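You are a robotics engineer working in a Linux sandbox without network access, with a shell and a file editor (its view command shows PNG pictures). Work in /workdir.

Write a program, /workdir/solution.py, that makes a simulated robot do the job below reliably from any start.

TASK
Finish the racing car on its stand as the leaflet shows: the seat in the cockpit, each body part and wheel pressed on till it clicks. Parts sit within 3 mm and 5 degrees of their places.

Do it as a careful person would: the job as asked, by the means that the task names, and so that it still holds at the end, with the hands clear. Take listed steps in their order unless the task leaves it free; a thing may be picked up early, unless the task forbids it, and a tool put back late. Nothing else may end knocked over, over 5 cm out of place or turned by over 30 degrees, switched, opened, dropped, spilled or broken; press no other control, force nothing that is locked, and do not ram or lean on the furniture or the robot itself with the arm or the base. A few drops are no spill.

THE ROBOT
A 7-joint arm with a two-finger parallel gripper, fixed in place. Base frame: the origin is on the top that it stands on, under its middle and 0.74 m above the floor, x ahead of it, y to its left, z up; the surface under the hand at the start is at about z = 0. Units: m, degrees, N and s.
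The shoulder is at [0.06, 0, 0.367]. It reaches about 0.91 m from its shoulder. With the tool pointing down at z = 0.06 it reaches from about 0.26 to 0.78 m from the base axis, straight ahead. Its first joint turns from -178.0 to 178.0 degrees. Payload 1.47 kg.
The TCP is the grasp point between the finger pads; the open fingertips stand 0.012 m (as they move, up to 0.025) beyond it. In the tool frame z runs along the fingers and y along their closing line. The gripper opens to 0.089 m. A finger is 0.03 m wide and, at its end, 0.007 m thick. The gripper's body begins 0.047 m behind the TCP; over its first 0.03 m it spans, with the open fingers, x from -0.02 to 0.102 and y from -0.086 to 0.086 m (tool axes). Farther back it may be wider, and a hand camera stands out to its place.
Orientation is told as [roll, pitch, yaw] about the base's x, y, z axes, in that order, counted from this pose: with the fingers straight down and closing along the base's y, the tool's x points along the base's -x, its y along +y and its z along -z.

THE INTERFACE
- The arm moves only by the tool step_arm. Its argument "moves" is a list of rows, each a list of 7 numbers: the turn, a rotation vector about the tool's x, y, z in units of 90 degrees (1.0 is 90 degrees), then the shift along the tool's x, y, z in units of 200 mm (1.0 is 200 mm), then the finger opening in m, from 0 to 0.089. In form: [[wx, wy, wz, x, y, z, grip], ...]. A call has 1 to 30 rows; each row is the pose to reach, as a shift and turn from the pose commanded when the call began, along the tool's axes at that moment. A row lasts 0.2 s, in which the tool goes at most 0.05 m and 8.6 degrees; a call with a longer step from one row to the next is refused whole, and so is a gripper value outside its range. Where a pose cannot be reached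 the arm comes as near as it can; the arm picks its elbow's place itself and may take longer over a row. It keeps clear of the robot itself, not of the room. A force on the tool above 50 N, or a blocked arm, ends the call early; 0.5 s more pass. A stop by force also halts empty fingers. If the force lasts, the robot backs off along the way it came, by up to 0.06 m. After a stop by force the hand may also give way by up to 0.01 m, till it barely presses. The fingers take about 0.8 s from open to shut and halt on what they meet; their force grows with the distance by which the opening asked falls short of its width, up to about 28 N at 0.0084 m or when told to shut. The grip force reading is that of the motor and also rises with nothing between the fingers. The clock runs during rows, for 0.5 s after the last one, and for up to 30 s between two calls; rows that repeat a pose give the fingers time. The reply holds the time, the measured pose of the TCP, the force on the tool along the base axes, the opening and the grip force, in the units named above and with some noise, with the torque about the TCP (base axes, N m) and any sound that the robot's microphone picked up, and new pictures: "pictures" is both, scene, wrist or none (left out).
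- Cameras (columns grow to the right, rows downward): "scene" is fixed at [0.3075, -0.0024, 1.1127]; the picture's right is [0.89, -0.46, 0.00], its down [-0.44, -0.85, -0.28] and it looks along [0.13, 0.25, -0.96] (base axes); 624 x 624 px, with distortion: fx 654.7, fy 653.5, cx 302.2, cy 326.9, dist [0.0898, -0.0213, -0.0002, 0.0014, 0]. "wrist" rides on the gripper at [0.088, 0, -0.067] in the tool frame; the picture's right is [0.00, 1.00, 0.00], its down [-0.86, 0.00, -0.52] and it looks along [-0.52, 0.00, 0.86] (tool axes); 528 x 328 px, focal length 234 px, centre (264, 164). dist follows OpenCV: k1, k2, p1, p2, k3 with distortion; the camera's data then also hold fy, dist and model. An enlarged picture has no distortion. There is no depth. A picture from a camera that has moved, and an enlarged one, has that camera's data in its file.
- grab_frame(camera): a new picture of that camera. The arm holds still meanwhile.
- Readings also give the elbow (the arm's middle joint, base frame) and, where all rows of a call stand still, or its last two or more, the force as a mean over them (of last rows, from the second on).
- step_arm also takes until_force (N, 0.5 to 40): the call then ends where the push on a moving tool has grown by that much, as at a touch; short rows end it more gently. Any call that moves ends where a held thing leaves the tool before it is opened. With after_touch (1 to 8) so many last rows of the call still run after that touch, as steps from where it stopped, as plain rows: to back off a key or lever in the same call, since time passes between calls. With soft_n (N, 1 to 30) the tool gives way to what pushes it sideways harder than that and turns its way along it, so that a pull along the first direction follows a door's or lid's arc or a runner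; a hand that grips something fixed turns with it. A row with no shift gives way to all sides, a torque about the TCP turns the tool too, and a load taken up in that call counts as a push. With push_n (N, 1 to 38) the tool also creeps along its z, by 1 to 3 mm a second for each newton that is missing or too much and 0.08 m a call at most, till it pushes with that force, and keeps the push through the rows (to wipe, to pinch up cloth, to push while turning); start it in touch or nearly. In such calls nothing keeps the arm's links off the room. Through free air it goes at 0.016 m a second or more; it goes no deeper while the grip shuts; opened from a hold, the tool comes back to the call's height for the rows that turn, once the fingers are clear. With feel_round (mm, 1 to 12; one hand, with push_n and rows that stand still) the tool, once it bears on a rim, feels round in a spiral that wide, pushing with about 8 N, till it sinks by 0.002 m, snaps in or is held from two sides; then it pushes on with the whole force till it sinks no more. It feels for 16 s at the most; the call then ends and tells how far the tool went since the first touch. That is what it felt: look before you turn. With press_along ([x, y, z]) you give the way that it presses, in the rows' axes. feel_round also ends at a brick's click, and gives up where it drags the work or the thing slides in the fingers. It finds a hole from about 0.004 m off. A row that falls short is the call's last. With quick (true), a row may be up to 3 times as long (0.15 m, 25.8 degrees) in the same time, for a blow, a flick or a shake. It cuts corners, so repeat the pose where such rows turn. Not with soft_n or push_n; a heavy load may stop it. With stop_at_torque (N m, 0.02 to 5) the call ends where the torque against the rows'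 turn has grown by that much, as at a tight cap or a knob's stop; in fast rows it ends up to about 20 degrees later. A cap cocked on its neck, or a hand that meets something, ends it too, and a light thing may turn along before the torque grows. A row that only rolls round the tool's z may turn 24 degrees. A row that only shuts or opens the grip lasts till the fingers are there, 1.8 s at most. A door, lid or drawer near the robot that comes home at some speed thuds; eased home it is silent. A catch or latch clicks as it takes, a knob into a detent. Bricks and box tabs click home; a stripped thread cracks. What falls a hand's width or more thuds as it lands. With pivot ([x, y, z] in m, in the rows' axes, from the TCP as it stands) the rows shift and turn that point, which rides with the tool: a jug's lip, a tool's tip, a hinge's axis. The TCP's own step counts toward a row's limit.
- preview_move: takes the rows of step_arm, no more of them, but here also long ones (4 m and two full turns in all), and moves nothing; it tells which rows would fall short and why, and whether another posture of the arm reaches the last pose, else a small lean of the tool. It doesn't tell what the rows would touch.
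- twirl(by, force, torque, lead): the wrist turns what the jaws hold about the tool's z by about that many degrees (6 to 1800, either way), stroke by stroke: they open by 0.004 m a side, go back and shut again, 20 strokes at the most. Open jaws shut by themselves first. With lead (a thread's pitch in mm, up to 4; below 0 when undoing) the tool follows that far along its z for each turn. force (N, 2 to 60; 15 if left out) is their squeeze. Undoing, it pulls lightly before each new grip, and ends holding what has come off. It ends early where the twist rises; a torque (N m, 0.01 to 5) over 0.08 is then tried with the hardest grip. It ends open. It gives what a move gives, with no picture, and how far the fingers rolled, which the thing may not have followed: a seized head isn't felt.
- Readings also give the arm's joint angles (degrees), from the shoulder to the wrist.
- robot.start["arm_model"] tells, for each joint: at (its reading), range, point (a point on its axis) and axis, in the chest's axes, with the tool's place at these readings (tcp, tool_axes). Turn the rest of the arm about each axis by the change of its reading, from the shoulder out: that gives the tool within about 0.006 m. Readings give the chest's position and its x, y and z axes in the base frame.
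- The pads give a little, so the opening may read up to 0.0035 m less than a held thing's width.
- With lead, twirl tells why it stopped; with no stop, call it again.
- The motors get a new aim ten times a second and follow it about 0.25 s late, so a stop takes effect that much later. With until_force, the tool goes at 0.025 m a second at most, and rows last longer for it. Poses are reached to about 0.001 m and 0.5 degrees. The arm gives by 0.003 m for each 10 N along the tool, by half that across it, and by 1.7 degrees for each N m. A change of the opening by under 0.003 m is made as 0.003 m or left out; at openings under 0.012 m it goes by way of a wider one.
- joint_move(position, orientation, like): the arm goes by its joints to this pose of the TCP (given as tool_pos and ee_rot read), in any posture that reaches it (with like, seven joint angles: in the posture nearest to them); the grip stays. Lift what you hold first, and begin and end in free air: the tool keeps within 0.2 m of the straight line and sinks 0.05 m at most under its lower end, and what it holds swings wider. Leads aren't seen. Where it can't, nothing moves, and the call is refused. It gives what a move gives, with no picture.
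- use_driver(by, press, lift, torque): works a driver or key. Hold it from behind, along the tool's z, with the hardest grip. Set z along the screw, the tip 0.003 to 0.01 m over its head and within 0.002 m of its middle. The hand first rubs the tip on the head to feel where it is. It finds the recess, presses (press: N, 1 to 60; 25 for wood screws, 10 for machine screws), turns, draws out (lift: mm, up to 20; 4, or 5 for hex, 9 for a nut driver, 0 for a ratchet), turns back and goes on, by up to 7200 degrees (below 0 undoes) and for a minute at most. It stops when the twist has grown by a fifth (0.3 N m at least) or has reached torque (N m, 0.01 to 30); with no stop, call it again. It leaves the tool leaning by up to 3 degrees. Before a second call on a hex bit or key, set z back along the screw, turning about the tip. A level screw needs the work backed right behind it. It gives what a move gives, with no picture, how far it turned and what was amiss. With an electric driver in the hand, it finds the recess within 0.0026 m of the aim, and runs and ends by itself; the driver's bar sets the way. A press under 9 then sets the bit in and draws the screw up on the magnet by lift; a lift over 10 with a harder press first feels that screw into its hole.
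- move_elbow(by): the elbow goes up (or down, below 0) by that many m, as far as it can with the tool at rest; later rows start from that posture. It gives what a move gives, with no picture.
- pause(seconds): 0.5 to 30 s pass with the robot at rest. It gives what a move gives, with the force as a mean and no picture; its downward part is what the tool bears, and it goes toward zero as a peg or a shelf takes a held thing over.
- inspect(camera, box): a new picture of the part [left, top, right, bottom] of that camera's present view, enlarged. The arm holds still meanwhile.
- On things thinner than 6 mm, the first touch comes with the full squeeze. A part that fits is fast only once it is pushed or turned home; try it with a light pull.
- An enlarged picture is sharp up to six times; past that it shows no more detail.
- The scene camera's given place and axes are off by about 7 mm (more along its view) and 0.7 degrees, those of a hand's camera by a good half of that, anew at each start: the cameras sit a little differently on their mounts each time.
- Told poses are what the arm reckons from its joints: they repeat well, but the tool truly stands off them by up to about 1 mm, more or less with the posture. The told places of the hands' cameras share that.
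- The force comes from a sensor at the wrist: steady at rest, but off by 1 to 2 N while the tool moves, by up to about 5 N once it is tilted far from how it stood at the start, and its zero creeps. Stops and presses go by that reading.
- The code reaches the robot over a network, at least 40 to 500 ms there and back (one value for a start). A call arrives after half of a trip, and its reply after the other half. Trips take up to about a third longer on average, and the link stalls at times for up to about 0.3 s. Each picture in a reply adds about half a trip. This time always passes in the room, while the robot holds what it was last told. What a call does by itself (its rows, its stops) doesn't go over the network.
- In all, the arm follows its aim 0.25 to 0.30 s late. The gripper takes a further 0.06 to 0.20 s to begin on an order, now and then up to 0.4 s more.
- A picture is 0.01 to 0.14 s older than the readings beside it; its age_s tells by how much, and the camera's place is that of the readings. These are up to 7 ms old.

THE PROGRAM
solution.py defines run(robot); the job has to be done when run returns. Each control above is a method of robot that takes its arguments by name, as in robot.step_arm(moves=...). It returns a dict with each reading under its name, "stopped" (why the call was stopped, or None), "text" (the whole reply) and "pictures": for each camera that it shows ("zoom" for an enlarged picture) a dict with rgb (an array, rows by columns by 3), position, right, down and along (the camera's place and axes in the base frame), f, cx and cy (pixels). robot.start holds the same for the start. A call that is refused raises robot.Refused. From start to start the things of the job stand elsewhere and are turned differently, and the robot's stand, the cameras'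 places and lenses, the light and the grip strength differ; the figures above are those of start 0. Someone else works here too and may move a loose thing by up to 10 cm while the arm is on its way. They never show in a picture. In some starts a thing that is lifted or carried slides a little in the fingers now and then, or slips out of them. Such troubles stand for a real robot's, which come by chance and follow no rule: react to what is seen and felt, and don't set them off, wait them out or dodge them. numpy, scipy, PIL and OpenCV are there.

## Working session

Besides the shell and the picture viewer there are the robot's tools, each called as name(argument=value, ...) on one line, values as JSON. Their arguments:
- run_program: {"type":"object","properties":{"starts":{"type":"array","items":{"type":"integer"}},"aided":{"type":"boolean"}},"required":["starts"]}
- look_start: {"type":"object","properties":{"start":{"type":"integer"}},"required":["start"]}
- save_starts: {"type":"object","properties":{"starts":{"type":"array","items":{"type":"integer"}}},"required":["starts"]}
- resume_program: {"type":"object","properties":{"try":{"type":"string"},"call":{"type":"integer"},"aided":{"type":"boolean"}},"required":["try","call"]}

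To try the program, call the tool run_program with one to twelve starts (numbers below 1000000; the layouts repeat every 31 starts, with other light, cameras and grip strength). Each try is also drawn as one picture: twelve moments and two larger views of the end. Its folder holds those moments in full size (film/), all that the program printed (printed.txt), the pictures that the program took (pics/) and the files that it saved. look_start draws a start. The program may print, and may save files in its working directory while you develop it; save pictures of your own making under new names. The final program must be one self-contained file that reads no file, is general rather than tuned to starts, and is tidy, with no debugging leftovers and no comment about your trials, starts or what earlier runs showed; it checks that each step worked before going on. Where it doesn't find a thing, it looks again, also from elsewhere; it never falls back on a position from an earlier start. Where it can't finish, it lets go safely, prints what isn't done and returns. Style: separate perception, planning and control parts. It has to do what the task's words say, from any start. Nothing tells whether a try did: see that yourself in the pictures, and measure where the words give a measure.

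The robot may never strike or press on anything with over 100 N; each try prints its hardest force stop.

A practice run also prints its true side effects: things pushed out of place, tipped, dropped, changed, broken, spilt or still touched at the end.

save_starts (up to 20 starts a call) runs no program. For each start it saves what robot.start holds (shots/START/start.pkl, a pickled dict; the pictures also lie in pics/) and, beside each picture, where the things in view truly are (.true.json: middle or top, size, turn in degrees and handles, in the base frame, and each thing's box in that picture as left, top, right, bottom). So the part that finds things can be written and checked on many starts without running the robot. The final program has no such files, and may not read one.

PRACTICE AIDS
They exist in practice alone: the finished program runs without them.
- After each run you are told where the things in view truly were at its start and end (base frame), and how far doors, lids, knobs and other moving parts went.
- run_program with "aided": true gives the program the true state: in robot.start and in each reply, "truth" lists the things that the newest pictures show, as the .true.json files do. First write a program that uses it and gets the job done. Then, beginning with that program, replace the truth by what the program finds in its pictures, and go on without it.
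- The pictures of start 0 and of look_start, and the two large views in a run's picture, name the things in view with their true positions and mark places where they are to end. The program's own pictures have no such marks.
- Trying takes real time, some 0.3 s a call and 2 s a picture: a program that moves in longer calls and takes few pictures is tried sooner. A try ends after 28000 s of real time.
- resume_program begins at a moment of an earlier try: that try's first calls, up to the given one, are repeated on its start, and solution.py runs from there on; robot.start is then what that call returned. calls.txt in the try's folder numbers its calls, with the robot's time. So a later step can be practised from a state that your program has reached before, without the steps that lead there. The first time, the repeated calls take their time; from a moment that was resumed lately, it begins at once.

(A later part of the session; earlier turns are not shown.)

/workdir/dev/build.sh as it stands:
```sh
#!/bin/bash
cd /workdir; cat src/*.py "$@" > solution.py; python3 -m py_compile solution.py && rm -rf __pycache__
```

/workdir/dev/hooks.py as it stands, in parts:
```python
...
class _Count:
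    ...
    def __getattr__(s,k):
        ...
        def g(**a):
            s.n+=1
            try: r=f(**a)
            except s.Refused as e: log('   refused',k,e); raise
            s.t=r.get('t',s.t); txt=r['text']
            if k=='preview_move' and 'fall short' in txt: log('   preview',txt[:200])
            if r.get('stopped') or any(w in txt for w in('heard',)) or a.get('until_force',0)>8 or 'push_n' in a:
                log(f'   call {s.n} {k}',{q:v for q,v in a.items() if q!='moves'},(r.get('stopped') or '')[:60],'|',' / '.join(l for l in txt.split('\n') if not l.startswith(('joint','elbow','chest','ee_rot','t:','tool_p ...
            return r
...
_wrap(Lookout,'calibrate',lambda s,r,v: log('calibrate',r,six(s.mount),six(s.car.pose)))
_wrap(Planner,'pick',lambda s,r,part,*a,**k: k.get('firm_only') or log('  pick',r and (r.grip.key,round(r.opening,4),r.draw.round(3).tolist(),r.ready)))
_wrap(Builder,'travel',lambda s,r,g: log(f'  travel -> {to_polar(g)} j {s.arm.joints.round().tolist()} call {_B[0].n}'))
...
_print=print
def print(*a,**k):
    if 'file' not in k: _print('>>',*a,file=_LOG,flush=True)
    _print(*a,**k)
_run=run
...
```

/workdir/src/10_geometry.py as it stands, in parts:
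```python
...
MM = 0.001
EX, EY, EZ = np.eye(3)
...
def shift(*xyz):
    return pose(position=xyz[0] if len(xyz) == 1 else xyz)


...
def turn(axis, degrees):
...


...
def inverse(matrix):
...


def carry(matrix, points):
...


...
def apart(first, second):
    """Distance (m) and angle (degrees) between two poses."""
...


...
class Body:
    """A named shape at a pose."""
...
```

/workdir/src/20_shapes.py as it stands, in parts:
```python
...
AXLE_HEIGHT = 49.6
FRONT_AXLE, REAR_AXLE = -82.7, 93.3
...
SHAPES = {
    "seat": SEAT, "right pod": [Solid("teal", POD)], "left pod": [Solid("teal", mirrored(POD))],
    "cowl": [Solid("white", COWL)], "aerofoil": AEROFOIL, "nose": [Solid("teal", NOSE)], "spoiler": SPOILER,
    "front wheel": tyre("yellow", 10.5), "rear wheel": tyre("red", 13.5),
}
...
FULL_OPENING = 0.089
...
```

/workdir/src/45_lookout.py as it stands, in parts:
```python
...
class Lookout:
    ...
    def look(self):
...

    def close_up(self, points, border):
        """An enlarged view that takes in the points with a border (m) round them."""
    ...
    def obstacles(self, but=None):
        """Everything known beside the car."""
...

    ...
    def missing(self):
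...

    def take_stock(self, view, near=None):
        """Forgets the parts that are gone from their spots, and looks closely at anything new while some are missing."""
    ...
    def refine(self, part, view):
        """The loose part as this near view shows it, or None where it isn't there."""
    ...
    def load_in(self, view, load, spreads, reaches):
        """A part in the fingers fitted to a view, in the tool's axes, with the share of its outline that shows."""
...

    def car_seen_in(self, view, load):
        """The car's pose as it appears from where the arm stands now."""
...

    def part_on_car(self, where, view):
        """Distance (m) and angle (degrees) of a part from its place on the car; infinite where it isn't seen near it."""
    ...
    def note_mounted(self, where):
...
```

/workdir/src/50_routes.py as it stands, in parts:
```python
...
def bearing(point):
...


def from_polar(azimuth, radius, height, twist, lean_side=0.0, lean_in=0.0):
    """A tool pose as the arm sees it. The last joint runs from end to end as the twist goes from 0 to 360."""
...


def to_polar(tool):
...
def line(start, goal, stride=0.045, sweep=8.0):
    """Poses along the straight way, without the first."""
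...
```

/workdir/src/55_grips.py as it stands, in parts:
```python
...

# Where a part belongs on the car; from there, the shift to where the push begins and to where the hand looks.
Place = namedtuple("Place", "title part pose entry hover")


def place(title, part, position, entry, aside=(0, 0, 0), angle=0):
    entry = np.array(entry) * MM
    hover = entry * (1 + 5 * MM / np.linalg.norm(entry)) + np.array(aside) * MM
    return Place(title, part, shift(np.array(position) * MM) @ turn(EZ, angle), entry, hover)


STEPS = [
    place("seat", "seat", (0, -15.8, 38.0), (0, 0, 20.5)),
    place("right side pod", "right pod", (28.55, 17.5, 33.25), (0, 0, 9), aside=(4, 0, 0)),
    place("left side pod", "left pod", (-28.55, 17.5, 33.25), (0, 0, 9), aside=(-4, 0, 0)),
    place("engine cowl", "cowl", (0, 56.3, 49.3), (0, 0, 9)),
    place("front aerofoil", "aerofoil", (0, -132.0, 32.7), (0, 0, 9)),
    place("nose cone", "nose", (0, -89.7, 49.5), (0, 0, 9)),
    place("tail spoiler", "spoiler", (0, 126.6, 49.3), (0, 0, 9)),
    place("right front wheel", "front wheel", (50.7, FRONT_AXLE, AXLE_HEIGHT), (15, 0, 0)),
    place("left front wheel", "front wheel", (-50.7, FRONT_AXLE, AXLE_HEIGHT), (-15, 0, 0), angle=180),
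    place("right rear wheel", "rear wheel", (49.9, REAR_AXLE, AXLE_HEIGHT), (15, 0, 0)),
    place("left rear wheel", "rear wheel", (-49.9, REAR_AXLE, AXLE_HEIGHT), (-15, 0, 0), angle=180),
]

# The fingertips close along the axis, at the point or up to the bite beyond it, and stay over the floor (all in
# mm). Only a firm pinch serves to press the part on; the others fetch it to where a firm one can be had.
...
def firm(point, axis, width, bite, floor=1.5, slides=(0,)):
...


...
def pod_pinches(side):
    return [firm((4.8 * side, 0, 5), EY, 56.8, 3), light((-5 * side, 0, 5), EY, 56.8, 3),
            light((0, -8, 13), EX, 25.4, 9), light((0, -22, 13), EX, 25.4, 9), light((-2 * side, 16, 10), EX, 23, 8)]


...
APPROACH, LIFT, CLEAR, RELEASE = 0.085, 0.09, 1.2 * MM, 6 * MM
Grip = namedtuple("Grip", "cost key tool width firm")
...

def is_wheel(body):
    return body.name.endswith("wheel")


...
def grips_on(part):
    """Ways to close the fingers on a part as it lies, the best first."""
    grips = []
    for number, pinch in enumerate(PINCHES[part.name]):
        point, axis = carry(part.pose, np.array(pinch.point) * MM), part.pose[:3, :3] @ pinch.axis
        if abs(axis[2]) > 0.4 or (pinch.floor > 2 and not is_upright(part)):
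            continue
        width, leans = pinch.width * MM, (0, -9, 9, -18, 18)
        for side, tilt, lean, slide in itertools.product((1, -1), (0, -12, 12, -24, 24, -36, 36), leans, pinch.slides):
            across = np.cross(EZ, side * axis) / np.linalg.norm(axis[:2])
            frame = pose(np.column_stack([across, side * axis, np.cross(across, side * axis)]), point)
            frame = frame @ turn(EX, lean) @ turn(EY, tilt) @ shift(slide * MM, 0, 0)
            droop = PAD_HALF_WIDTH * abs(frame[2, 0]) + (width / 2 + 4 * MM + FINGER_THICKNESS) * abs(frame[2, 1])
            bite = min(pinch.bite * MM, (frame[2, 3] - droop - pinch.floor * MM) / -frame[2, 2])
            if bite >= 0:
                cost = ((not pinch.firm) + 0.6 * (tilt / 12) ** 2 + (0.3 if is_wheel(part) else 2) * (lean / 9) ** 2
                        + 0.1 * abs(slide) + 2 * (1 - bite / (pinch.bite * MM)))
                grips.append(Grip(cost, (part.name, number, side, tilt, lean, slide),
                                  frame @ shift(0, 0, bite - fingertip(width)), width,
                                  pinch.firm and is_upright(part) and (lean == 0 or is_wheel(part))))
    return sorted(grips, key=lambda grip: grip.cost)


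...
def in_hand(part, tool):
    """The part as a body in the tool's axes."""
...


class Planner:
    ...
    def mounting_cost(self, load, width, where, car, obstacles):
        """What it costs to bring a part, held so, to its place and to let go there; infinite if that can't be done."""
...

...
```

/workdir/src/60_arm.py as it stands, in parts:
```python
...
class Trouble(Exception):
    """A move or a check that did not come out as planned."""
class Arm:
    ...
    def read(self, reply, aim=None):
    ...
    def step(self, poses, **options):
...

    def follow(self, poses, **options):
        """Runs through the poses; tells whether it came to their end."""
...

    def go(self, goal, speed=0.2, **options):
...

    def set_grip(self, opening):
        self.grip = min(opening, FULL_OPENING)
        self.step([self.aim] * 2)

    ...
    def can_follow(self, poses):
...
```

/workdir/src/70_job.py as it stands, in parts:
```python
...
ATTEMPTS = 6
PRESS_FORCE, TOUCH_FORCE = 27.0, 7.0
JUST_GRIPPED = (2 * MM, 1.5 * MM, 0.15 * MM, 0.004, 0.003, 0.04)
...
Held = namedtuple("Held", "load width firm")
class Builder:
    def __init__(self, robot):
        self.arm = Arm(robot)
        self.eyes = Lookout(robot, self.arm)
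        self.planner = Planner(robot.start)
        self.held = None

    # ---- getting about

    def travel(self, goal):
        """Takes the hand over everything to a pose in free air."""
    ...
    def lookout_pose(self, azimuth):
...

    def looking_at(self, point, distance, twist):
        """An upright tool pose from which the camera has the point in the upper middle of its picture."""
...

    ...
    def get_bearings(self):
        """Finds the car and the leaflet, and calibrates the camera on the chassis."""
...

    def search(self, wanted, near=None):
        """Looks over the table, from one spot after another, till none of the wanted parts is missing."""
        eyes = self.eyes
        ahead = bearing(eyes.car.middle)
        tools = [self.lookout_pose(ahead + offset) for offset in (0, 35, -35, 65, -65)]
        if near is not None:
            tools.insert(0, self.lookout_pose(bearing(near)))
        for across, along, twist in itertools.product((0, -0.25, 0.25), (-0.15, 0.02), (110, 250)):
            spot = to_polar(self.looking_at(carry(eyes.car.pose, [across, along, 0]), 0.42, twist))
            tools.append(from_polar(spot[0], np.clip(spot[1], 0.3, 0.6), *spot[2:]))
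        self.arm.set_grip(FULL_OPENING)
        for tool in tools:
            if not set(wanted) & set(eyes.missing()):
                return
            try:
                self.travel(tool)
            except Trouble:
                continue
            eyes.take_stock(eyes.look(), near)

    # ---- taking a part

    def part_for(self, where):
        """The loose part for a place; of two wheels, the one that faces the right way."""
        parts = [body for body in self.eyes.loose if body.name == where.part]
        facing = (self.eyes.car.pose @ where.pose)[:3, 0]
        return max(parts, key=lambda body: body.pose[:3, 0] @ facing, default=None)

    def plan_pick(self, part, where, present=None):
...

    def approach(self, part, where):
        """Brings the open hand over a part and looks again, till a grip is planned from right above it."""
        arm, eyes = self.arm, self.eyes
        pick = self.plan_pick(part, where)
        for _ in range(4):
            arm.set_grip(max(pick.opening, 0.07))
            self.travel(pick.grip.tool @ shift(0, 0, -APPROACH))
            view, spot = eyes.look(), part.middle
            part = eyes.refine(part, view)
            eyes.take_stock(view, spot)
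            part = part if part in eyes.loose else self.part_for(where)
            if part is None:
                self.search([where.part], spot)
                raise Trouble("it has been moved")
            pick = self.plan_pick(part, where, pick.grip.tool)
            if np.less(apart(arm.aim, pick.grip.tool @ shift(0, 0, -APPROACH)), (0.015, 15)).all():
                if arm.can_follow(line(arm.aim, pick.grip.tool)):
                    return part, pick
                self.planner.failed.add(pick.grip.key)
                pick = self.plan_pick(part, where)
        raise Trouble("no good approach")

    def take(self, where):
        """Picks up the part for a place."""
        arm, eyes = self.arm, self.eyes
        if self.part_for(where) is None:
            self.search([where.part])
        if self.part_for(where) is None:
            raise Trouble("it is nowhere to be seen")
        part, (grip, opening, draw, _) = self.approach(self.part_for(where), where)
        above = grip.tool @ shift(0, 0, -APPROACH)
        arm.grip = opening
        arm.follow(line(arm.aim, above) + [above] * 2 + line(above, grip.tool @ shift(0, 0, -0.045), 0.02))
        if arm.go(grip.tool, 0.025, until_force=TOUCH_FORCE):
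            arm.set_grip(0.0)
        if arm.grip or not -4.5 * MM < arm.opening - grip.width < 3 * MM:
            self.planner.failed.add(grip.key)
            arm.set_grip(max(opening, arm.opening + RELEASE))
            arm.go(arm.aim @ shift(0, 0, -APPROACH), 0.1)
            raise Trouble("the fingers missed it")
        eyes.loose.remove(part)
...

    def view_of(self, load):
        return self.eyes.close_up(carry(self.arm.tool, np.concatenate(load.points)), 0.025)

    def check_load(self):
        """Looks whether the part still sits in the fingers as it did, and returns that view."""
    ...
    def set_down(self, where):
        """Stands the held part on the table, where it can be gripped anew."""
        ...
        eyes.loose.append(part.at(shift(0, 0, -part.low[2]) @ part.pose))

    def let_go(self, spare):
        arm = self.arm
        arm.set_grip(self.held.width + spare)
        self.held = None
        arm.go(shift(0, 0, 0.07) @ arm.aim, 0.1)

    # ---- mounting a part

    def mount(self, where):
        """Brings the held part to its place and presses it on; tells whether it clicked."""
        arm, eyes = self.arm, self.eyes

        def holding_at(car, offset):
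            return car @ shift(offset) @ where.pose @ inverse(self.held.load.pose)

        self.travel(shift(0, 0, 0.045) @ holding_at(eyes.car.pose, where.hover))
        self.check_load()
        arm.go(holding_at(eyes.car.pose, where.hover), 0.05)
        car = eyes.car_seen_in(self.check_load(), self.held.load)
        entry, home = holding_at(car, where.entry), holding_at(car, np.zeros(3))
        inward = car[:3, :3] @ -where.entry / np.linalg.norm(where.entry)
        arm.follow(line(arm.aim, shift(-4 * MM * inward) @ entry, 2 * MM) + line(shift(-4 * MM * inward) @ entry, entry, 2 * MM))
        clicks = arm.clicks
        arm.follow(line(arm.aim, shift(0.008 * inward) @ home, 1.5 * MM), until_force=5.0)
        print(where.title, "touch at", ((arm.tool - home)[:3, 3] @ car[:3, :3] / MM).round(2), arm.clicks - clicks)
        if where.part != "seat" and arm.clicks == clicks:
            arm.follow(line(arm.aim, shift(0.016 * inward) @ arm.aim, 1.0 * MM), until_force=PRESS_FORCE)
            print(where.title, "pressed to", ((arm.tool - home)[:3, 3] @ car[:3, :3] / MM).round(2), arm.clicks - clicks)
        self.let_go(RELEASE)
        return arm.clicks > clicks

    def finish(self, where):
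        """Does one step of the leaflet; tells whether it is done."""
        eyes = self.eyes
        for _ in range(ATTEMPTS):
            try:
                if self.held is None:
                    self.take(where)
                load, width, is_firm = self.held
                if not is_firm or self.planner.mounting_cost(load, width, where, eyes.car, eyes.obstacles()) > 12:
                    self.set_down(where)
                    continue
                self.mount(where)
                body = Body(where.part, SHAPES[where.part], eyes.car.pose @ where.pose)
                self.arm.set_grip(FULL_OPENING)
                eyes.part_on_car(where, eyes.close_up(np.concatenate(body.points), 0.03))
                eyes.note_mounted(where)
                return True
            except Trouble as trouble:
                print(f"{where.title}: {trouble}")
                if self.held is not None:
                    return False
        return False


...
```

View /workdir/v/a.png

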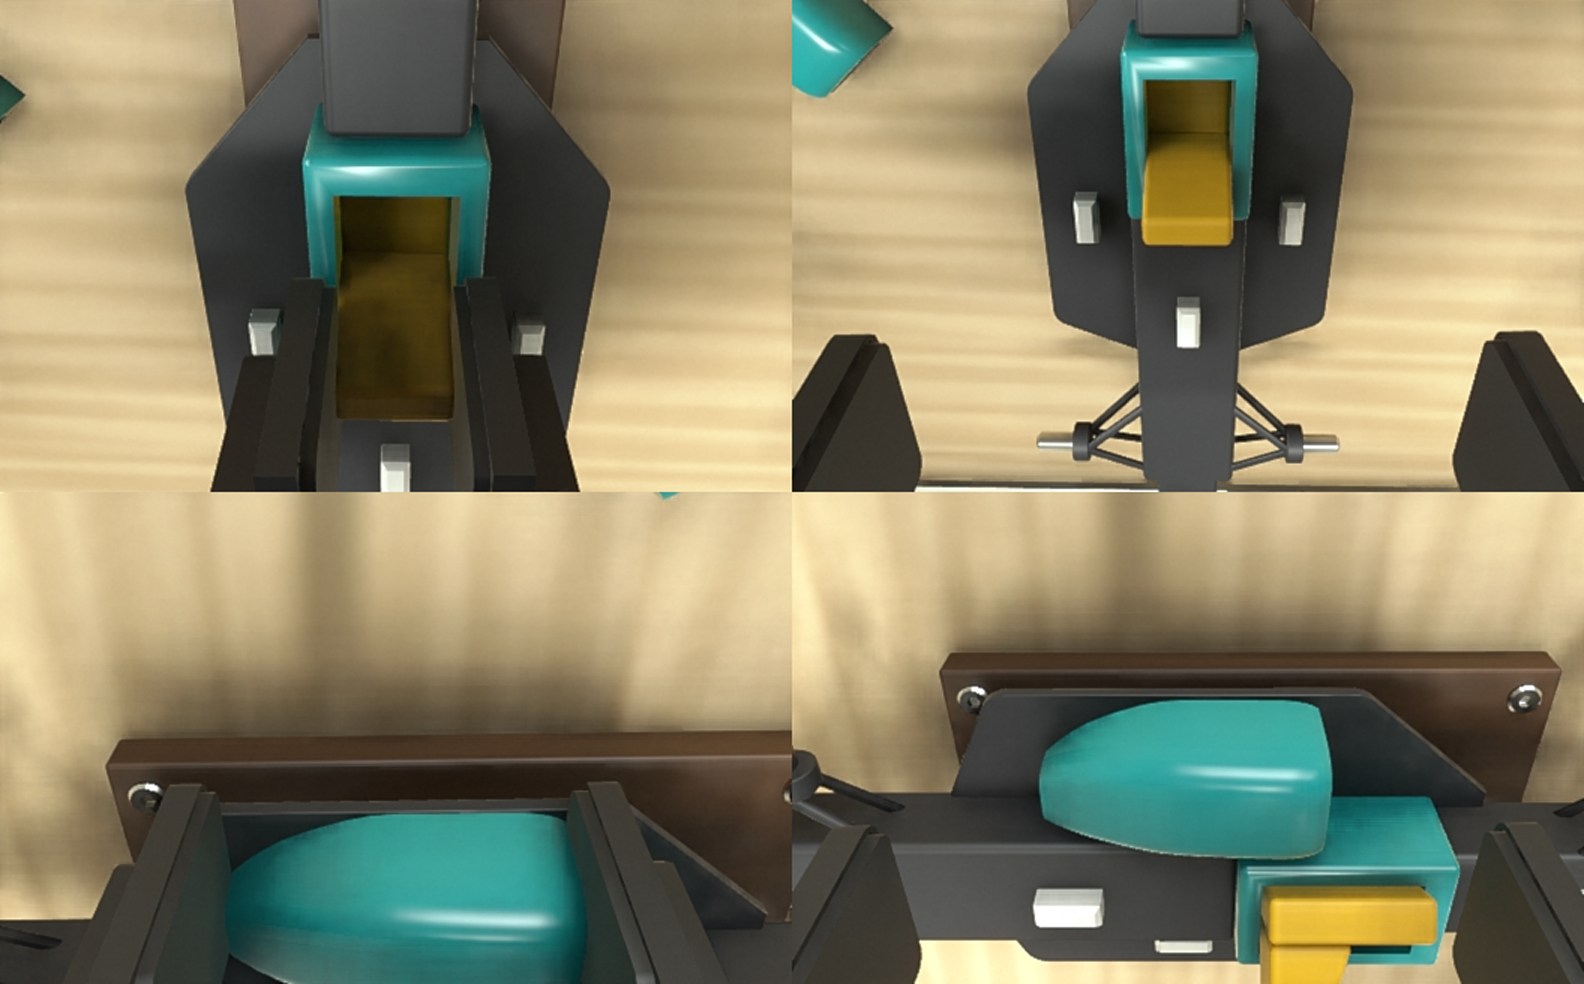

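```bash
cd /workdir && cp -r src dev/src_v1 && python3 - <<'E'
import re
p='src/55_grips.py'; s=open(p).read()
old=s[s.index('# Where a part belongs'):s.index('# The fingertips close')]
new='''# Where a part belongs on the car; from there, the shift to where the push begins and to where the hand looks.
Place = namedtuple("Place", "title part pose entry hover")


def place(title, part, position, entry, aside=(0, 0, 0), angle=0):
    entry = np.array(entry) * MM
    hover = entry * (1 + 5 * MM / np.linalg.norm(entry)) + np.array(aside) * MM
    return Place(title, part, shift(np.array(position) * MM) @ turn(EZ, angle), entry, hover)


STEPS = [
    place("seat", "seat", (0, -15.6, 38.0), (0, 0, 20.5)),
    place("right side pod", "right pod", (28.8, 17.6, 34.2), (0, 0, 9), aside=(4, 0, 0)),
    place("left side pod", "left pod", (-28.8, 17.6, 34.2), (0, 0, 9), aside=(-4, 0, 0)),
    place("engine cowl", "cowl", (0, 56.3, 50.1), (0, 0, 9), aside=(0, 3, 0)),
    place("front aerofoil", "aerofoil", (0, -131.8, 33.5), (0, 0, 9)),
    place("nose cone", "nose", (0, -89.7, 50.1), (0, 0, 9), aside=(0, -3, 0)),
    place("tail spoiler", "spoiler", (0, 126.9, 50.2), (0, 0, 9)),
    place("right front wheel", "front wheel", (50.7, FRONT_AXLE, AXLE_HEIGHT), (15, 0, 0)),
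    place("left front wheel", "front wheel", (-50.7, FRONT_AXLE, AXLE_HEIGHT), (-15, 0, 0), angle=180),
    place("right rear wheel", "rear wheel", (49.9, REAR_AXLE, AXLE_HEIGHT), (15, 0, 0)),
    place("left rear wheel", "rear wheel", (-49.9, REAR_AXLE, AXLE_HEIGHT), (-15, 0, 0), angle=180),
]

'''
s=s.replace(old,new)
s=s.replace("firm((4.8 * side, 0, 5), EY, 56.8, 3)","firm((4.8 * side, 0, 6), EY, 56.8, 2)")
s=s.replace("grips.append(Grip(cost, (part.name, number, side, tilt, lean, slide),","grips.append(Grip(cost, (part.name, *part.middle.round(2), number, side, tilt, lean, slide),")
open(p,'w').write(s)

p='src/70_job.py'; s=open(p).read()
s=s.replace("PRESS_FORCE, TOUCH_FORCE = 27.0, 7.0","TOUCH_FORCE, PRESS_FORCES = 6.0, (25.0, 31.0, 37.0)")
s=s.replace('''        self.held = None

    # ---- getting about''','''        self.held = self.lost_at = None

    # ---- getting about''')
old=s[s.index('    def search(self'):s.index('    # ---- taking a part')]
new='''    def search(self, wanted):
        """Looks over the table, from one spot after another, till none of the wanted parts is missing."""
        eyes, near = self.eyes, self.lost_at
        ahead = bearing(eyes.car.middle)
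        tools = [self.lookout_pose(ahead + offset) for offset in (0, 35, -35, 65, -65)]
        if near is not None:
            tools.insert(0, self.lookout_pose(bearing(near)))
        for across, along, twist in itertools.product((0, -0.25, 0.25), (-0.15, 0.02), (110, 250)):
            spot = to_polar(self.looking_at(carry(eyes.car.pose, [across, along, 0]), 0.42, twist))
            tools.append(from_polar(spot[0], np.clip(spot[1], 0.3, 0.6), *spot[2:]))
        self.arm.set_grip(FULL_OPENING)
        for tool in tools:
            if not set(wanted) & set(eyes.missing()):
                return
            try:
                self.travel(tool)
            except Trouble:
                continue
            eyes.take_stock(eyes.look(), near)

'''
s=s.replace(old,new)
old=s[s.index('    def approach(self'):s.index('    def view_of(self')]
new='''    def approach(self, part, where):
        """Brings the open hand over a part and looks again, till a grip is planned from right above it."""
        arm, eyes = self.arm, self.eyes
        pick = self.plan_pick(part, where)
        for _ in range(4):
            arm.set_grip(max(pick.opening, 0.07))
            self.travel(pick.grip.tool @ shift(0, 0, -APPROACH))
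            view, self.lost_at = eyes.look(), part.middle
            part = eyes.refine(part, view)
            eyes.take_stock(view, self.lost_at)
            part = part if part in eyes.loose else self.part_for(where)
            if part is None:
                raise Trouble("it has been moved")
            pick = self.plan_pick(part, where, pick.grip.tool)
            if np.less(apart(arm.aim, pick.grip.tool @ shift(0, 0, -APPROACH)), (0.015, 15)).all():
                if arm.can_follow(line(arm.aim, pick.grip.tool)):
                    return part, pick
                self.planner.failed.add(pick.grip.key)
                pick = self.plan_pick(part, where)
        raise Trouble("no good approach")

    def close_on(self, part, pick):
        """Goes down round a part and shuts the fingers on it."""
        arm, eyes, grip = self.arm, self.eyes, pick.grip
        above = grip.tool @ shift(0, 0, -APPROACH)
        arm.grip = pick.opening
        arm.follow(line(arm.aim, above) + [above] * 2 + line(above, grip.tool @ shift(0, 0, -0.04), 0.02))
        seen = eyes.refine(part, eyes.look())
        if seen is None or not np.less(apart(seen.pose, part.pose), (2.5 * MM, 4)).all():
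            arm.go(above, 0.1)
            raise Trouble("it has been moved")
        if arm.go(grip.tool, 0.025, until_force=TOUCH_FORCE):
            arm.set_grip(0.0)
            load = in_hand(seen, arm.tool)
            if -4.5 * MM < arm.opening - grip.width < 3 * MM:
                load, support = eyes.load_in(self.view_of(load), load, JUST_GRIPPED, (0.003, 0.0015, 0.001, 0.001))
                if support > 0.5:
                    eyes.loose.remove(seen)
                    self.held = Held(load, grip.width, grip.firm)
                    return
        self.planner.failed.add(grip.key)
        arm.set_grip(max(pick.opening, arm.opening + RELEASE))
        arm.go(above, 0.1)
        raise Trouble("the fingers missed it")

    def take(self, where):
        """Picks up the part for a place."""
        arm = self.arm
        if self.part_for(where) is None:
            self.search([where.part])
        if self.part_for(where) is None:
            raise Trouble("it is nowhere to be seen")
        part, pick = self.approach(self.part_for(where), where)
        self.close_on(part, pick)
        if pick.draw.any():
            arm.go(shift(0, 0, pick.draw[2]) @ arm.aim, 0.02)
            arm.go(shift(*pick.draw[:2], 0) @ arm.aim, 0.025, until_force=TOUCH_FORCE)
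        if not arm.stopped:
            arm.go(shift(0, 0, 0.045) @ arm.aim, 0.025, until_force=TOUCH_FORCE)
        if not arm.stopped:
            arm.go(shift(0, 0, LIFT - 0.045) @ arm.aim, 0.1)
        if arm.stopped:
            raise Trouble("it didn't come up freely")

'''
s=s.replace(old,new)
old=s[s.index('    # ---- mounting a part'):]
new='''    # ---- mounting a part

    def holding_at(self, where, car, offset):
        return car @ shift(offset) @ where.pose @ inverse(self.held.load.pose)

    def line_up(self, where):
        """Brings the held part before its place; returns the car's pose as seen from there."""
        arm, eyes = self.arm, self.eyes
        self.travel(shift(0, 0, 0.045) @ self.holding_at(where, eyes.car.pose, where.hover))
        self.check_load()
        arm.go(self.holding_at(where, eyes.car.pose, where.hover), 0.025, until_force=TOUCH_FORCE)
        if arm.stopped:
            arm.go(shift(0, 0, 0.04) @ arm.aim, 0.05)
            raise Trouble("something is in the way")
        return eyes.car_seen_in(self.check_load(), self.held.load)

    def slip_on(self, where, car):
        """Slides the held part into its place as far as a light push takes it, feeling for the way if need be."""
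        arm, inward = self.arm, inward_at(where, car)
        entry, home = self.holding_at(where, car, where.entry), self.holding_at(where, car, np.zeros(3))
        before = shift(-4 * MM * inward) @ entry
        arm.follow(line(arm.aim, before, 2 * MM) + line(before, entry, 2 * MM))
        for width in (0, 2, 4):
            if width:
                arm.feel(inward, width)
            arm.push(inward, 4.0 if where.part == "seat" else TOUCH_FORCE)
            print(where.title, width, "touch at", ((arm.tool - home)[:3, 3] @ car[:3, :3] / MM).round(2))
            if (home - arm.tool)[:3, 3] @ inward < 0.3 * np.linalg.norm(where.entry):
                return
        arm.go(shift(-0.015 * inward) @ arm.aim, 0.02)
        arm.go(shift(0, 0, 0.04) @ arm.aim, 0.05)
        raise Trouble("it doesn't go on")

    def press(self, inward, clicks):
        """Presses harder and harder till there have been more clicks than these; tells whether there have."""
        for force in PRESS_FORCES:
            if self.arm.clicks == clicks:
                self.arm.push(inward, force)
        return self.arm.clicks > clicks

    def mount(self, where):
        """Puts the held part in its place and lets go; tells whether it clicked."""
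        car, clicks = self.line_up(where), self.arm.clicks
        self.slip_on(where, car)
        clicked = where.part == "seat" or self.press(inward_at(where, car), clicks)
        print(where.title, "pressed to", ((self.arm.tool - self.holding_at(where, car, np.zeros(3)))[:3, 3] @ car[:3, :3] / MM).round(2), clicked)
        self.let_go(RELEASE)
        return clicked

    def finish(self, where):
        """Does one step of the leaflet; tells whether it is done."""
        arm, eyes = self.arm, self.eyes
        for _ in range(ATTEMPTS):
            try:
                if self.held is None:
                    self.take(where)
                load, width, is_firm = self.held
                if not is_firm or self.planner.mounting_cost(load, width, where, eyes.car, eyes.obstacles()) > 12:
                    self.set_down(where)
                    continue
                self.mount(where)
                body = Body(where.part, SHAPES[where.part], eyes.car.pose @ where.pose)
                arm.set_grip(FULL_OPENING)
                eyes.part_on_car(where, eyes.close_up(np.concatenate(body.points), 0.03))
                eyes.note_mounted(where)
                return True
            except Trouble as trouble:
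                print(f"{where.title}: {trouble}")
                if self.held is not None:
                    arm.set_grip(0.0)
                    if arm.opening < self.held.width - 6 * MM:
                        self.held, self.lost_at = None, arm.tool[:3, 3] * [1, 1, 0]
        return False


def run(robot):
    builder = Builder(robot)
    builder.get_bearings()
    builder.search(builder.eyes.unplaced)
    for where in STEPS:
        if not builder.finish(where):
            break
'''
s=s.replace(old,new)
open(p,'w').write(s)

p='src/55_grips.py'; s=open(p).read()
s=s.replace('''def is_wheel(body):''','''def inward_at(where, car):
    return car[:3, :3] @ -where.entry / np.linalg.norm(where.entry)


def is_wheel(body):''')
open(p,'w').write(s)

p='src/60_arm.py'; s=open(p).read()
s=s.replace('''    def set_grip(self, opening):''','''    def push(self, direction, force):
        """Creeps along a direction till the tool meets that force; the arm then lets up by itself."""
        self.step([shift(direction * k * MM) @ self.aim for k in range(1, 31)], until_force=force)

    def feel(self, direction, width):
        """Feels round in a spiral so many mm wide while pushing lightly, till what is held sinks in."""
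        along = self.aim[:3, :3].T @ direction
        self.step([self.aim] * 30, push_n=9.0, feel_round=width, press_along=along.tolist())

    def set_grip(self, opening):''')
open(p,'w').write(s)

p='dev/hooks.py'; s=open(p).read()
s=s.replace("r and (r.grip.key,","r and (r.grip.key[4:],")
s=s.replace("def print(*a,**k):\n    if 'file' not in k: _print('>>',*a,file=_LOG,flush=True)\n    _print(*a,**k)","def print(*a,**k):\n    if 'file' not in k: _print('>>',*a,file=_LOG,flush=True)\n    if 'file' in k or ':' in str(a[0]): _print(*a,**k)")
s=s.replace("(r.get('stopped') or '')[:60]","(r.get('stopped') or '')[:90]")
open(p,'w').write(s)
E
dev/build.sh dev/hooks.py
```

```text
(no output)
```

run_program(starts=[14,1,3,5])

```text
start 14: the program ran to its end; ended at 451 s after 322 calls; force stops 0; side effects: none; picture: runs/016_start14/film.png
truly, at the start (base frame, m): racing seat middle [0.407, -0.389, 0.018], turned 3.0 degrees; nose cone middle [0.265, -0.619, 0.009], turned -31.0 degrees; left side pod middle [0.278, -0.436, 0.012], turned 132.0 degrees; right side pod middle [0.446, -0.532, 0.012], turned -73.0 degrees; engine cowl middle [0.224, -0.198, 0.018], turned 105.0 degrees; tail spoiler middle [0.308, -0.522, 0.021], turned 80.0 degrees; yellow-ringed slick tyre middle [0.375, -0.156, 0.024], turned -90.0 degrees; red-ringed slick tyre middle [0.375, -0.08, 0.024], turned -90.0 degrees; yellow-ringed slick tyre middle [0.375, -0.484, 0.024], turned -90.0 degrees; red-ringed slick tyre middle [0.375, -0.56, 0.024], turned -90.0 degrees; car leaflet middle [0.59, -0.298, 0.133], turned -90.0 degrees
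truly, at the end (base frame, m): racing seat middle [0.3, -0.32, 0.056], turned -90.0 degrees; front aerofoil middle [0.184, -0.32, 0.041], turned -90.0 degrees; nose cone middle [0.226, -0.32, 0.059], turned -90.0 degrees; left side pod middle [0.334, -0.291, 0.046], turned -90.0 degrees; right side pod middle [0.334, -0.348, 0.046], turned -90.0 degrees; engine cowl middle [0.373, -0.32, 0.068], turned -90.0 degrees; tail spoiler middle [0.443, -0.32, 0.071], turned -89.0 degrees; yellow-ringed slick tyre middle [0.233, -0.269, 0.05], turned 0.0 degrees; red-ringed slick tyre middle [0.409, -0.27, 0.05], turned 0.0 degrees; yellow-ringed slick tyre middle [0.233, -0.37, 0.05], turned 0.0 degrees; red-ringed slick tyre middle [0.409, -0.369, 0.05], turned 180.0 degrees; car leaflet middle [0.59, -0.298, 0.133], turned -90.0 degrees; gear spacer middle [0.285, 0.102, 0.004], turned -90.0 degrees
left front wheel: stopped on the way

start 1: the program ran to its end; ended at 526 s after 346 calls; force stops 0; side effects: none; picture: runs/016_start1/film.png
truly, at the start (base frame, m): racing seat middle [0.363, 0.058, 0.018], turned 165.0 degrees; front aerofoil middle [0.114, 0.524, 0.008], turned 120.0 degrees; nose cone middle [0.577, 0.252, 0.009], turned 10.0 degrees; left side pod middle [0.286, 0.301, 0.012], turned 142.0 degrees; right side pod middle [0.508, 0.271, 0.012], turned -119.0 degrees; engine cowl middle [0.513, 0.128, 0.018], turned -24.0 degrees; tail spoiler middle [0.744, 0.202, 0.021], turned 102.0 degrees; yellow-ringed slick tyre middle [0.256, 0.375, 0.024], turned 0.0 degrees; red-ringed slick tyre middle [0.18, 0.375, 0.024], turned 0.0 degrees; yellow-ringed slick tyre middle [0.584, 0.375, 0.024], turned 0.0 degrees; red-ringed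 slick tyre middle [0.66, 0.375, 0.024], turned 0.0 degrees
truly, at the end (base frame, m): racing seat middle [0.42, 0.3, 0.056], turned 1.0 degrees; front aerofoil middle [0.42, 0.183, 0.041], turned -1.0 degrees; nose cone middle [0.42, 0.225, 0.059], turned 0.0 degrees; left side pod middle [0.392, 0.333, 0.046], turned 0.0 degrees; right side pod middle [0.449, 0.333, 0.046], turned -1.0 degrees; engine cowl middle [0.42, 0.372, 0.068], turned 0.0 degrees; tail spoiler middle [0.42, 0.442, 0.071], turned 0.0 degrees; yellow-ringed slick tyre middle [0.37, 0.233, 0.05], turned 90.0 degrees; red-ringed slick tyre middle [0.371, 0.409, 0.05], turned 90.0 degrees; yellow-ringed slick tyre middle [0.471, 0.233, 0.05], turned -90.0 degrees; red-ringed slick tyre middle [0.47, 0.409, 0.05], turned -90.0 degrees; car leaflet middle [0.47, 0.586, 0.133], turned 0.0 degrees; gear spacer middle [-0.002, 0.285, 0.004], turned 0.0 degrees
tail spoiler: the fingers missed it
tail spoiler: the fingers missed it

start 3: the program ran to its end; ended at 470 s after 321 calls; force stops 0; side effects: none; picture: runs/016_start3/film.png
truly, at the start (base frame, m): racing seat middle [0.45, 0.298, 0.018], turned -29.0 degrees; front aerofoil middle [0.13, 0.279, 0.008], turned 94.0 degrees; nose cone middle [0.418, 0.401, 0.009], turned 25.0 degrees; left side pod middle [0.226, 0.27, 0.012], turned 155.0 degrees; right side pod middle [0.572, 0.081, 0.012], turned 53.0 degrees; engine cowl middle [0.228, 0.152, 0.018], turned -148.0 degrees; tail spoiler middle [0.629, 0.395, 0.021], turned 59.0 degrees; yellow-ringed slick tyre middle [0.156, 0.375, 0.024], turned 0.0 degrees; red-ringed slick tyre middle [0.08, 0.375, 0.024], turned 0.0 degrees; yellow-ringed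 slick tyre middle [0.484, 0.375, 0.024], turned 0.0 degrees; red-ringed slick tyre middle [0.56, 0.375, 0.024], turned 0.0 degrees
truly, at the end (base frame, m): racing seat middle [0.32, 0.3, 0.056], turned 0.0 degrees; front aerofoil middle [0.32, 0.183, 0.041], turned 0.0 degrees; nose cone middle [0.32, 0.225, 0.059], turned 0.0 degrees; left side pod middle [0.292, 0.333, 0.046], turned -1.0 degrees; right side pod middle [0.349, 0.333, 0.046], turned 0.0 degrees; engine cowl middle [0.32, 0.372, 0.068], turned 0.0 degrees; tail spoiler middle [0.32, 0.442, 0.071], turned 1.0 degrees; yellow-ringed slick tyre middle [0.27, 0.233, 0.05], turned 90.0 degrees; red-ringed slick tyre middle [0.271, 0.409, 0.05], turned 90.0 degrees; yellow-ringed slick tyre middle [0.371, 0.233, 0.05], turned 90.0 degrees; red-ringed slick tyre middle [0.37, 0.409, 0.05], turned 90.0 degrees; car leaflet middle [0.289, 0.582, 0.133], turned -1.0 degrees; gear spacer middle [-0.102, 0.285, 0.004], turned 0.0 degrees

start 5: the program ran to its end; ended at 626 s after 379 calls; force stops 0; side effects: none; picture: runs/016_start5/film.png
truly, at the start (base frame, m): racing seat middle [0.466, 0.04, 0.018], turned -172.0 degrees; front aerofoil middle [0.312, 0.087, 0.008], turned 86.0 degrees; nose cone middle [0.537, -0.073, 0.009], turned -135.0 degrees; left side pod middle [0.284, 0.274, 0.012], turned -154.0 degrees; right side pod middle [0.584, 0.155, 0.012], turned 165.0 degrees; engine cowl middle [0.486, 0.17, 0.018], turned 164.0 degrees; tail spoiler middle [0.666, 0.124, 0.021], turned 25.0 degrees; yellow-ringed slick tyre middle [0.206, 0.275, 0.024], turned 0.0 degrees; red-ringed slick tyre middle [0.13, 0.275, 0.024], turned 0.0 degrees; yellow-ringed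 slick tyre middle [0.534, 0.275, 0.024], turned 0.0 degrees; red-ringed slick tyre middle [0.61, 0.275, 0.024], turned 0.0 degrees
truly, at the end (base frame, m): racing seat middle [0.37, 0.2, 0.056], turned 0.0 degrees; front aerofoil middle [0.37, 0.083, 0.041], turned 0.0 degrees; nose cone middle [0.37, 0.125, 0.059], turned 0.0 degrees; left side pod middle [0.342, 0.233, 0.046], turned 0.0 degrees; right side pod middle [0.399, 0.233, 0.046], turned 0.0 degrees; engine cowl middle [0.37, 0.272, 0.068], turned 0.0 degrees; tail spoiler middle [0.37, 0.342, 0.071], turned 0.0 degrees; yellow-ringed slick tyre middle [0.32, 0.133, 0.05], turned 90.0 degrees; red-ringed slick tyre middle [0.321, 0.309, 0.05], turned -90.0 degrees; yellow-ringed slick tyre middle [0.421, 0.133, 0.05], turned 90.0 degrees; red-ringed slick tyre middle [0.42, 0.309, 0.05], turned -90.0 degrees; car leaflet middle [0.432, 0.47, 0.133], turned -1.0 degrees
seat: the fingers missed it
left side pod: the fingers missed it
left rear wheel: the fingers missed it
```

```bash
cd /workdir; cat > dev/sum.sh <<'E'
#!/bin/bash
# compact per-run summary
for d in "$@"; do echo "#### $d"; python3 - "$d" <<'P'
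import sys,re
L=open(sys.argv[1]+'/log.txt').read().split('\n')
cur=[]
for l in L:
    if l.startswith('>>') and 'touch at' in l: cur.append('t'+re.sub(r'\s+',' ',l[l.index('touch at')-2:].replace(' touch at ','')))
    elif l.startswith('>>') and 'pressed to' in l: cur.append('P'+('' if l.endswith('True') else ' NOCLICK'))
    elif l.startswith('>>'): cur.append('!'+l[3:].split(':')[-1])
    elif 'heard' in l: cur.append('h'+l.split('heard:')[1][:20]+'@'+(re.search(r"until_force': ([\d.]+)",l) or [0,'-'])[1])
    elif l.startswith('  on car'): cur.append('on'+re.sub(r'np.float64|\(|\)','',l[8:]).replace('0.00','').split(',')[0][:4]+'/'+l.split(',')[-1][:4])
    elif l.startswith('=='): print(l[3:],'|',' '.join(cur)); cur=[]
if cur: print(' '.join(cur))
P
done
E
chmod +x dev/sum.sh; dev/sum.sh runs/016_*
```

```text
#### runs/016_start1
seat True call 63 t 78.0 | t0[ 0.85 0.64 17.86] t2[-1.24 -0.17 -0.05] P on 027/ 0.2
right side pod True call 89 t 127.8 | t0[-0.22 0.51 4.04] t2[-0.62 0.31 1.04] h snap@25.0 P on 047/ 0.8
left side pod True call 115 t 162.8 | t0[0.13 0.2 1.06] h snap@25.0 P on 065/ 0.4
engine cowl True call 141 t 211.6 | t0[1.56 0.84 6.37] t2[-0.83 0.74 1.77] h snap@25.0 P on 048/ 1.1
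front aerofoil True call 167 t 261.9 | t0[0.92 0.14 5.16] t2[-1.38 0.53 -0.04] h snap@25.0 P on 048/ 0.9
nose cone True call 194 t 317.6 | t0[-0.24 0.13 6.23] t2[-0.34 0.13 2.83] h snap@- t4[-1.14 0.23 1.63] P on 149/ 1.3
tail spoiler True call 247 t 383.2 | ! the fingers missed it ! the fingers missed it t0[-0.34 0.41 -0.31] h snap@25.0 P on 069/ 1.2
right front wheel True call 271 t 418.9 | t0[ 0.45 -0.09 0.53] h snap@25.0 P on 021/ 0.2
left front wheel True call 298 t 459.2 | t0[-8.57 -0.11 0.72] t2[-2.07 -0.41 0.72] h snap@25.0 P on 074/ 0.1
right rear wheel True call 322 t 493.1 | t0[ 4.4 -0.84 0.33] h snap@25.0 P on 043/ 0.1
left rear wheel True call 346 t 526.0 | t0[-2.12 0.67 0.15] h snap@25.0 P on 090/ 0.2
#### runs/016_start14
seat True call 64 t 75.8 | t0[-0.06 -0.22 -0.33] P on 082/ 1.4
right side pod True call 88 t 107.7 | t0[0.04 0.84 0.07] h snap@25.0 P on 066/ 0.8
left side pod True call 114 t 142.8 | t0[-0.34 0.44 0.21] h snap@25.0 P on 070/ 1.0
engine cowl True call 142 t 202.3 | t0[1.04 0.34 6.8 ] t2[-0.86 1.34 1.8 ] h snap@25.0 P on 071/ 0.6
front aerofoil True call 167 t 238.6 | t0[-0.77 -0.43 1.19] h snap@25.0 P on 073/ 0.8
nose cone True call 194 t 275.6 | t0[0.71 0.02 1.54] h snap@25.0 P on 090/ 0.3
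tail spoiler True call 220 t 311.5 | t0[-0.05 0.61 1.6 ] h snap@25.0 P on 042/ 0.7
right front wheel True call 245 t 345.8 | t0[1.3 0.42 0.15] h snap@25.0 P on 029/ 0.2
left front wheel True call 274 t 383.6 | ! stopped on the way t0[-10.2 0.2 -0.51] t2[-1.2 0.27 0.19] h snap@25.0 P on 035/ 0.2
right rear wheel True call 298 t 417.3 | t0[ 1.77 -0.05 0.76] h snap@25.0 P on 049/ 0.0
left rear wheel True call 322 t 450.8 | t0[-0.52 0.6 0.67] h snap@25.0 P on 080/ 0.2
#### runs/016_start3
seat True call 65 t 75.1 | t0[ 0.38 0.1 17.5 ] t2[-1.04 -0.12 -0.6 ] P on 050/ 0.1
right side pod True call 91 t 125.3 | t0[1.02 0.41 5.17] t2[-1.88 0.8 0.46] h snap@25.0 P on 059/ 0.7
left side pod True call 116 t 161.3 | t0[ 0.46 -0.12 -0.19] h snap@25.0 P on 091/ 1.4
engine cowl True call 142 t 201.8 | t0[-0.93 0.32 1.6 ] h snap@25.0 P on 047/ 1.4
front aerofoil True call 166 t 233.9 | t0[-0.53 0.05 2.41] h snap@25.0 P on 069/ 0.8
nose cone True call 193 t 286.7 | t0[-0.68 -0.25 4.75] t2[-0.58 -0.55 1.55] h snap@25.0 P on 086/ 1.2
tail spoiler True call 217 t 321.4 | t0[-0.49 -0.06 1.27] h snap@25.0 P on 033/ 0.6
right front wheel True call 242 t 357.8 | t0[0.35 0.2 0.29] h snap@25.0 P on 033/ 0.1
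left front wheel True call 268 t 394.8 | t0[-11.44 0.37 -0.54] t2[-3.44 0.68 -0.74] h snap@25.0 P on 040/ 0.1
right rear wheel True call 294 t 431.9 | t0[ 8.72 -0.37 0.34] t2[ 0.22 -0.29 0.23] h snap@25.0 P on 040/ 0.0
left rear wheel True call 321 t 469.6 | t0[-10.25 0.5 -0.11] t2[-1.95 0.52 0.19] h snap@25.0 P on 097/ 0.2
#### runs/016_start5
seat True call 75 t 108.2 | ! the fingers missed it t0[ 0.07 0.23 17.42] t2[ 0.56 0.01 -0.38] P on 046/ 0.4
right side pod True call 103 t 169.7 | t0[-0.49 0.17 3.99] t2[-0.49 0.57 0.39] h snap@25.0 P on 048/ 0.3
left side pod True call 142 t 234.4 | ! the fingers missed it t0[0.87 0.5 0.94] h snap@25.0 P on 066/ 0.6
engine cowl True call 167 t 274.1 | t0[ 0.23 -0.44 1.86] h snap@25.0 P on 109/ 0.4
front aerofoil True call 213 t 344.4 | t0[0.13 0. 0.67] h snap@25.0 P on 068/ 0.6
nose cone True call 237 t 381.7 | t0[0.35 0.7 1.45] h snap@25.0 P on 096/ 0.9
tail spoiler True call 263 t 436.4 | t0[0.61 0.26 4.42] t2[0.71 0.46 1.42] h snap@25.0 P on 044/ 0.6
right front wheel True call 289 t 481.6 | t0[ 9.75 -0.03 0.95] t2[ 1.55 -0.14 0.35] h snap@25.0 P on 036/ 0.1
left front wheel True call 315 t 523.1 | t0[-9.58 -0.27 -0.19] t2[-0.68 -0.17 0.61] h snap@25.0 P on 039/ 0.2
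right rear wheel True call 341 t 566.0 | t0[ 9.53 -0.51 0.67] t2[ 1.33 -1.03 0.46] h snap@25.0 P on 051/ 0.1
left rear wheel True call 379 t 625.3 | ! the fingers missed it t0[-2.37 0.21 0.01] h snap@25.0 P on 068/ 0.2
```

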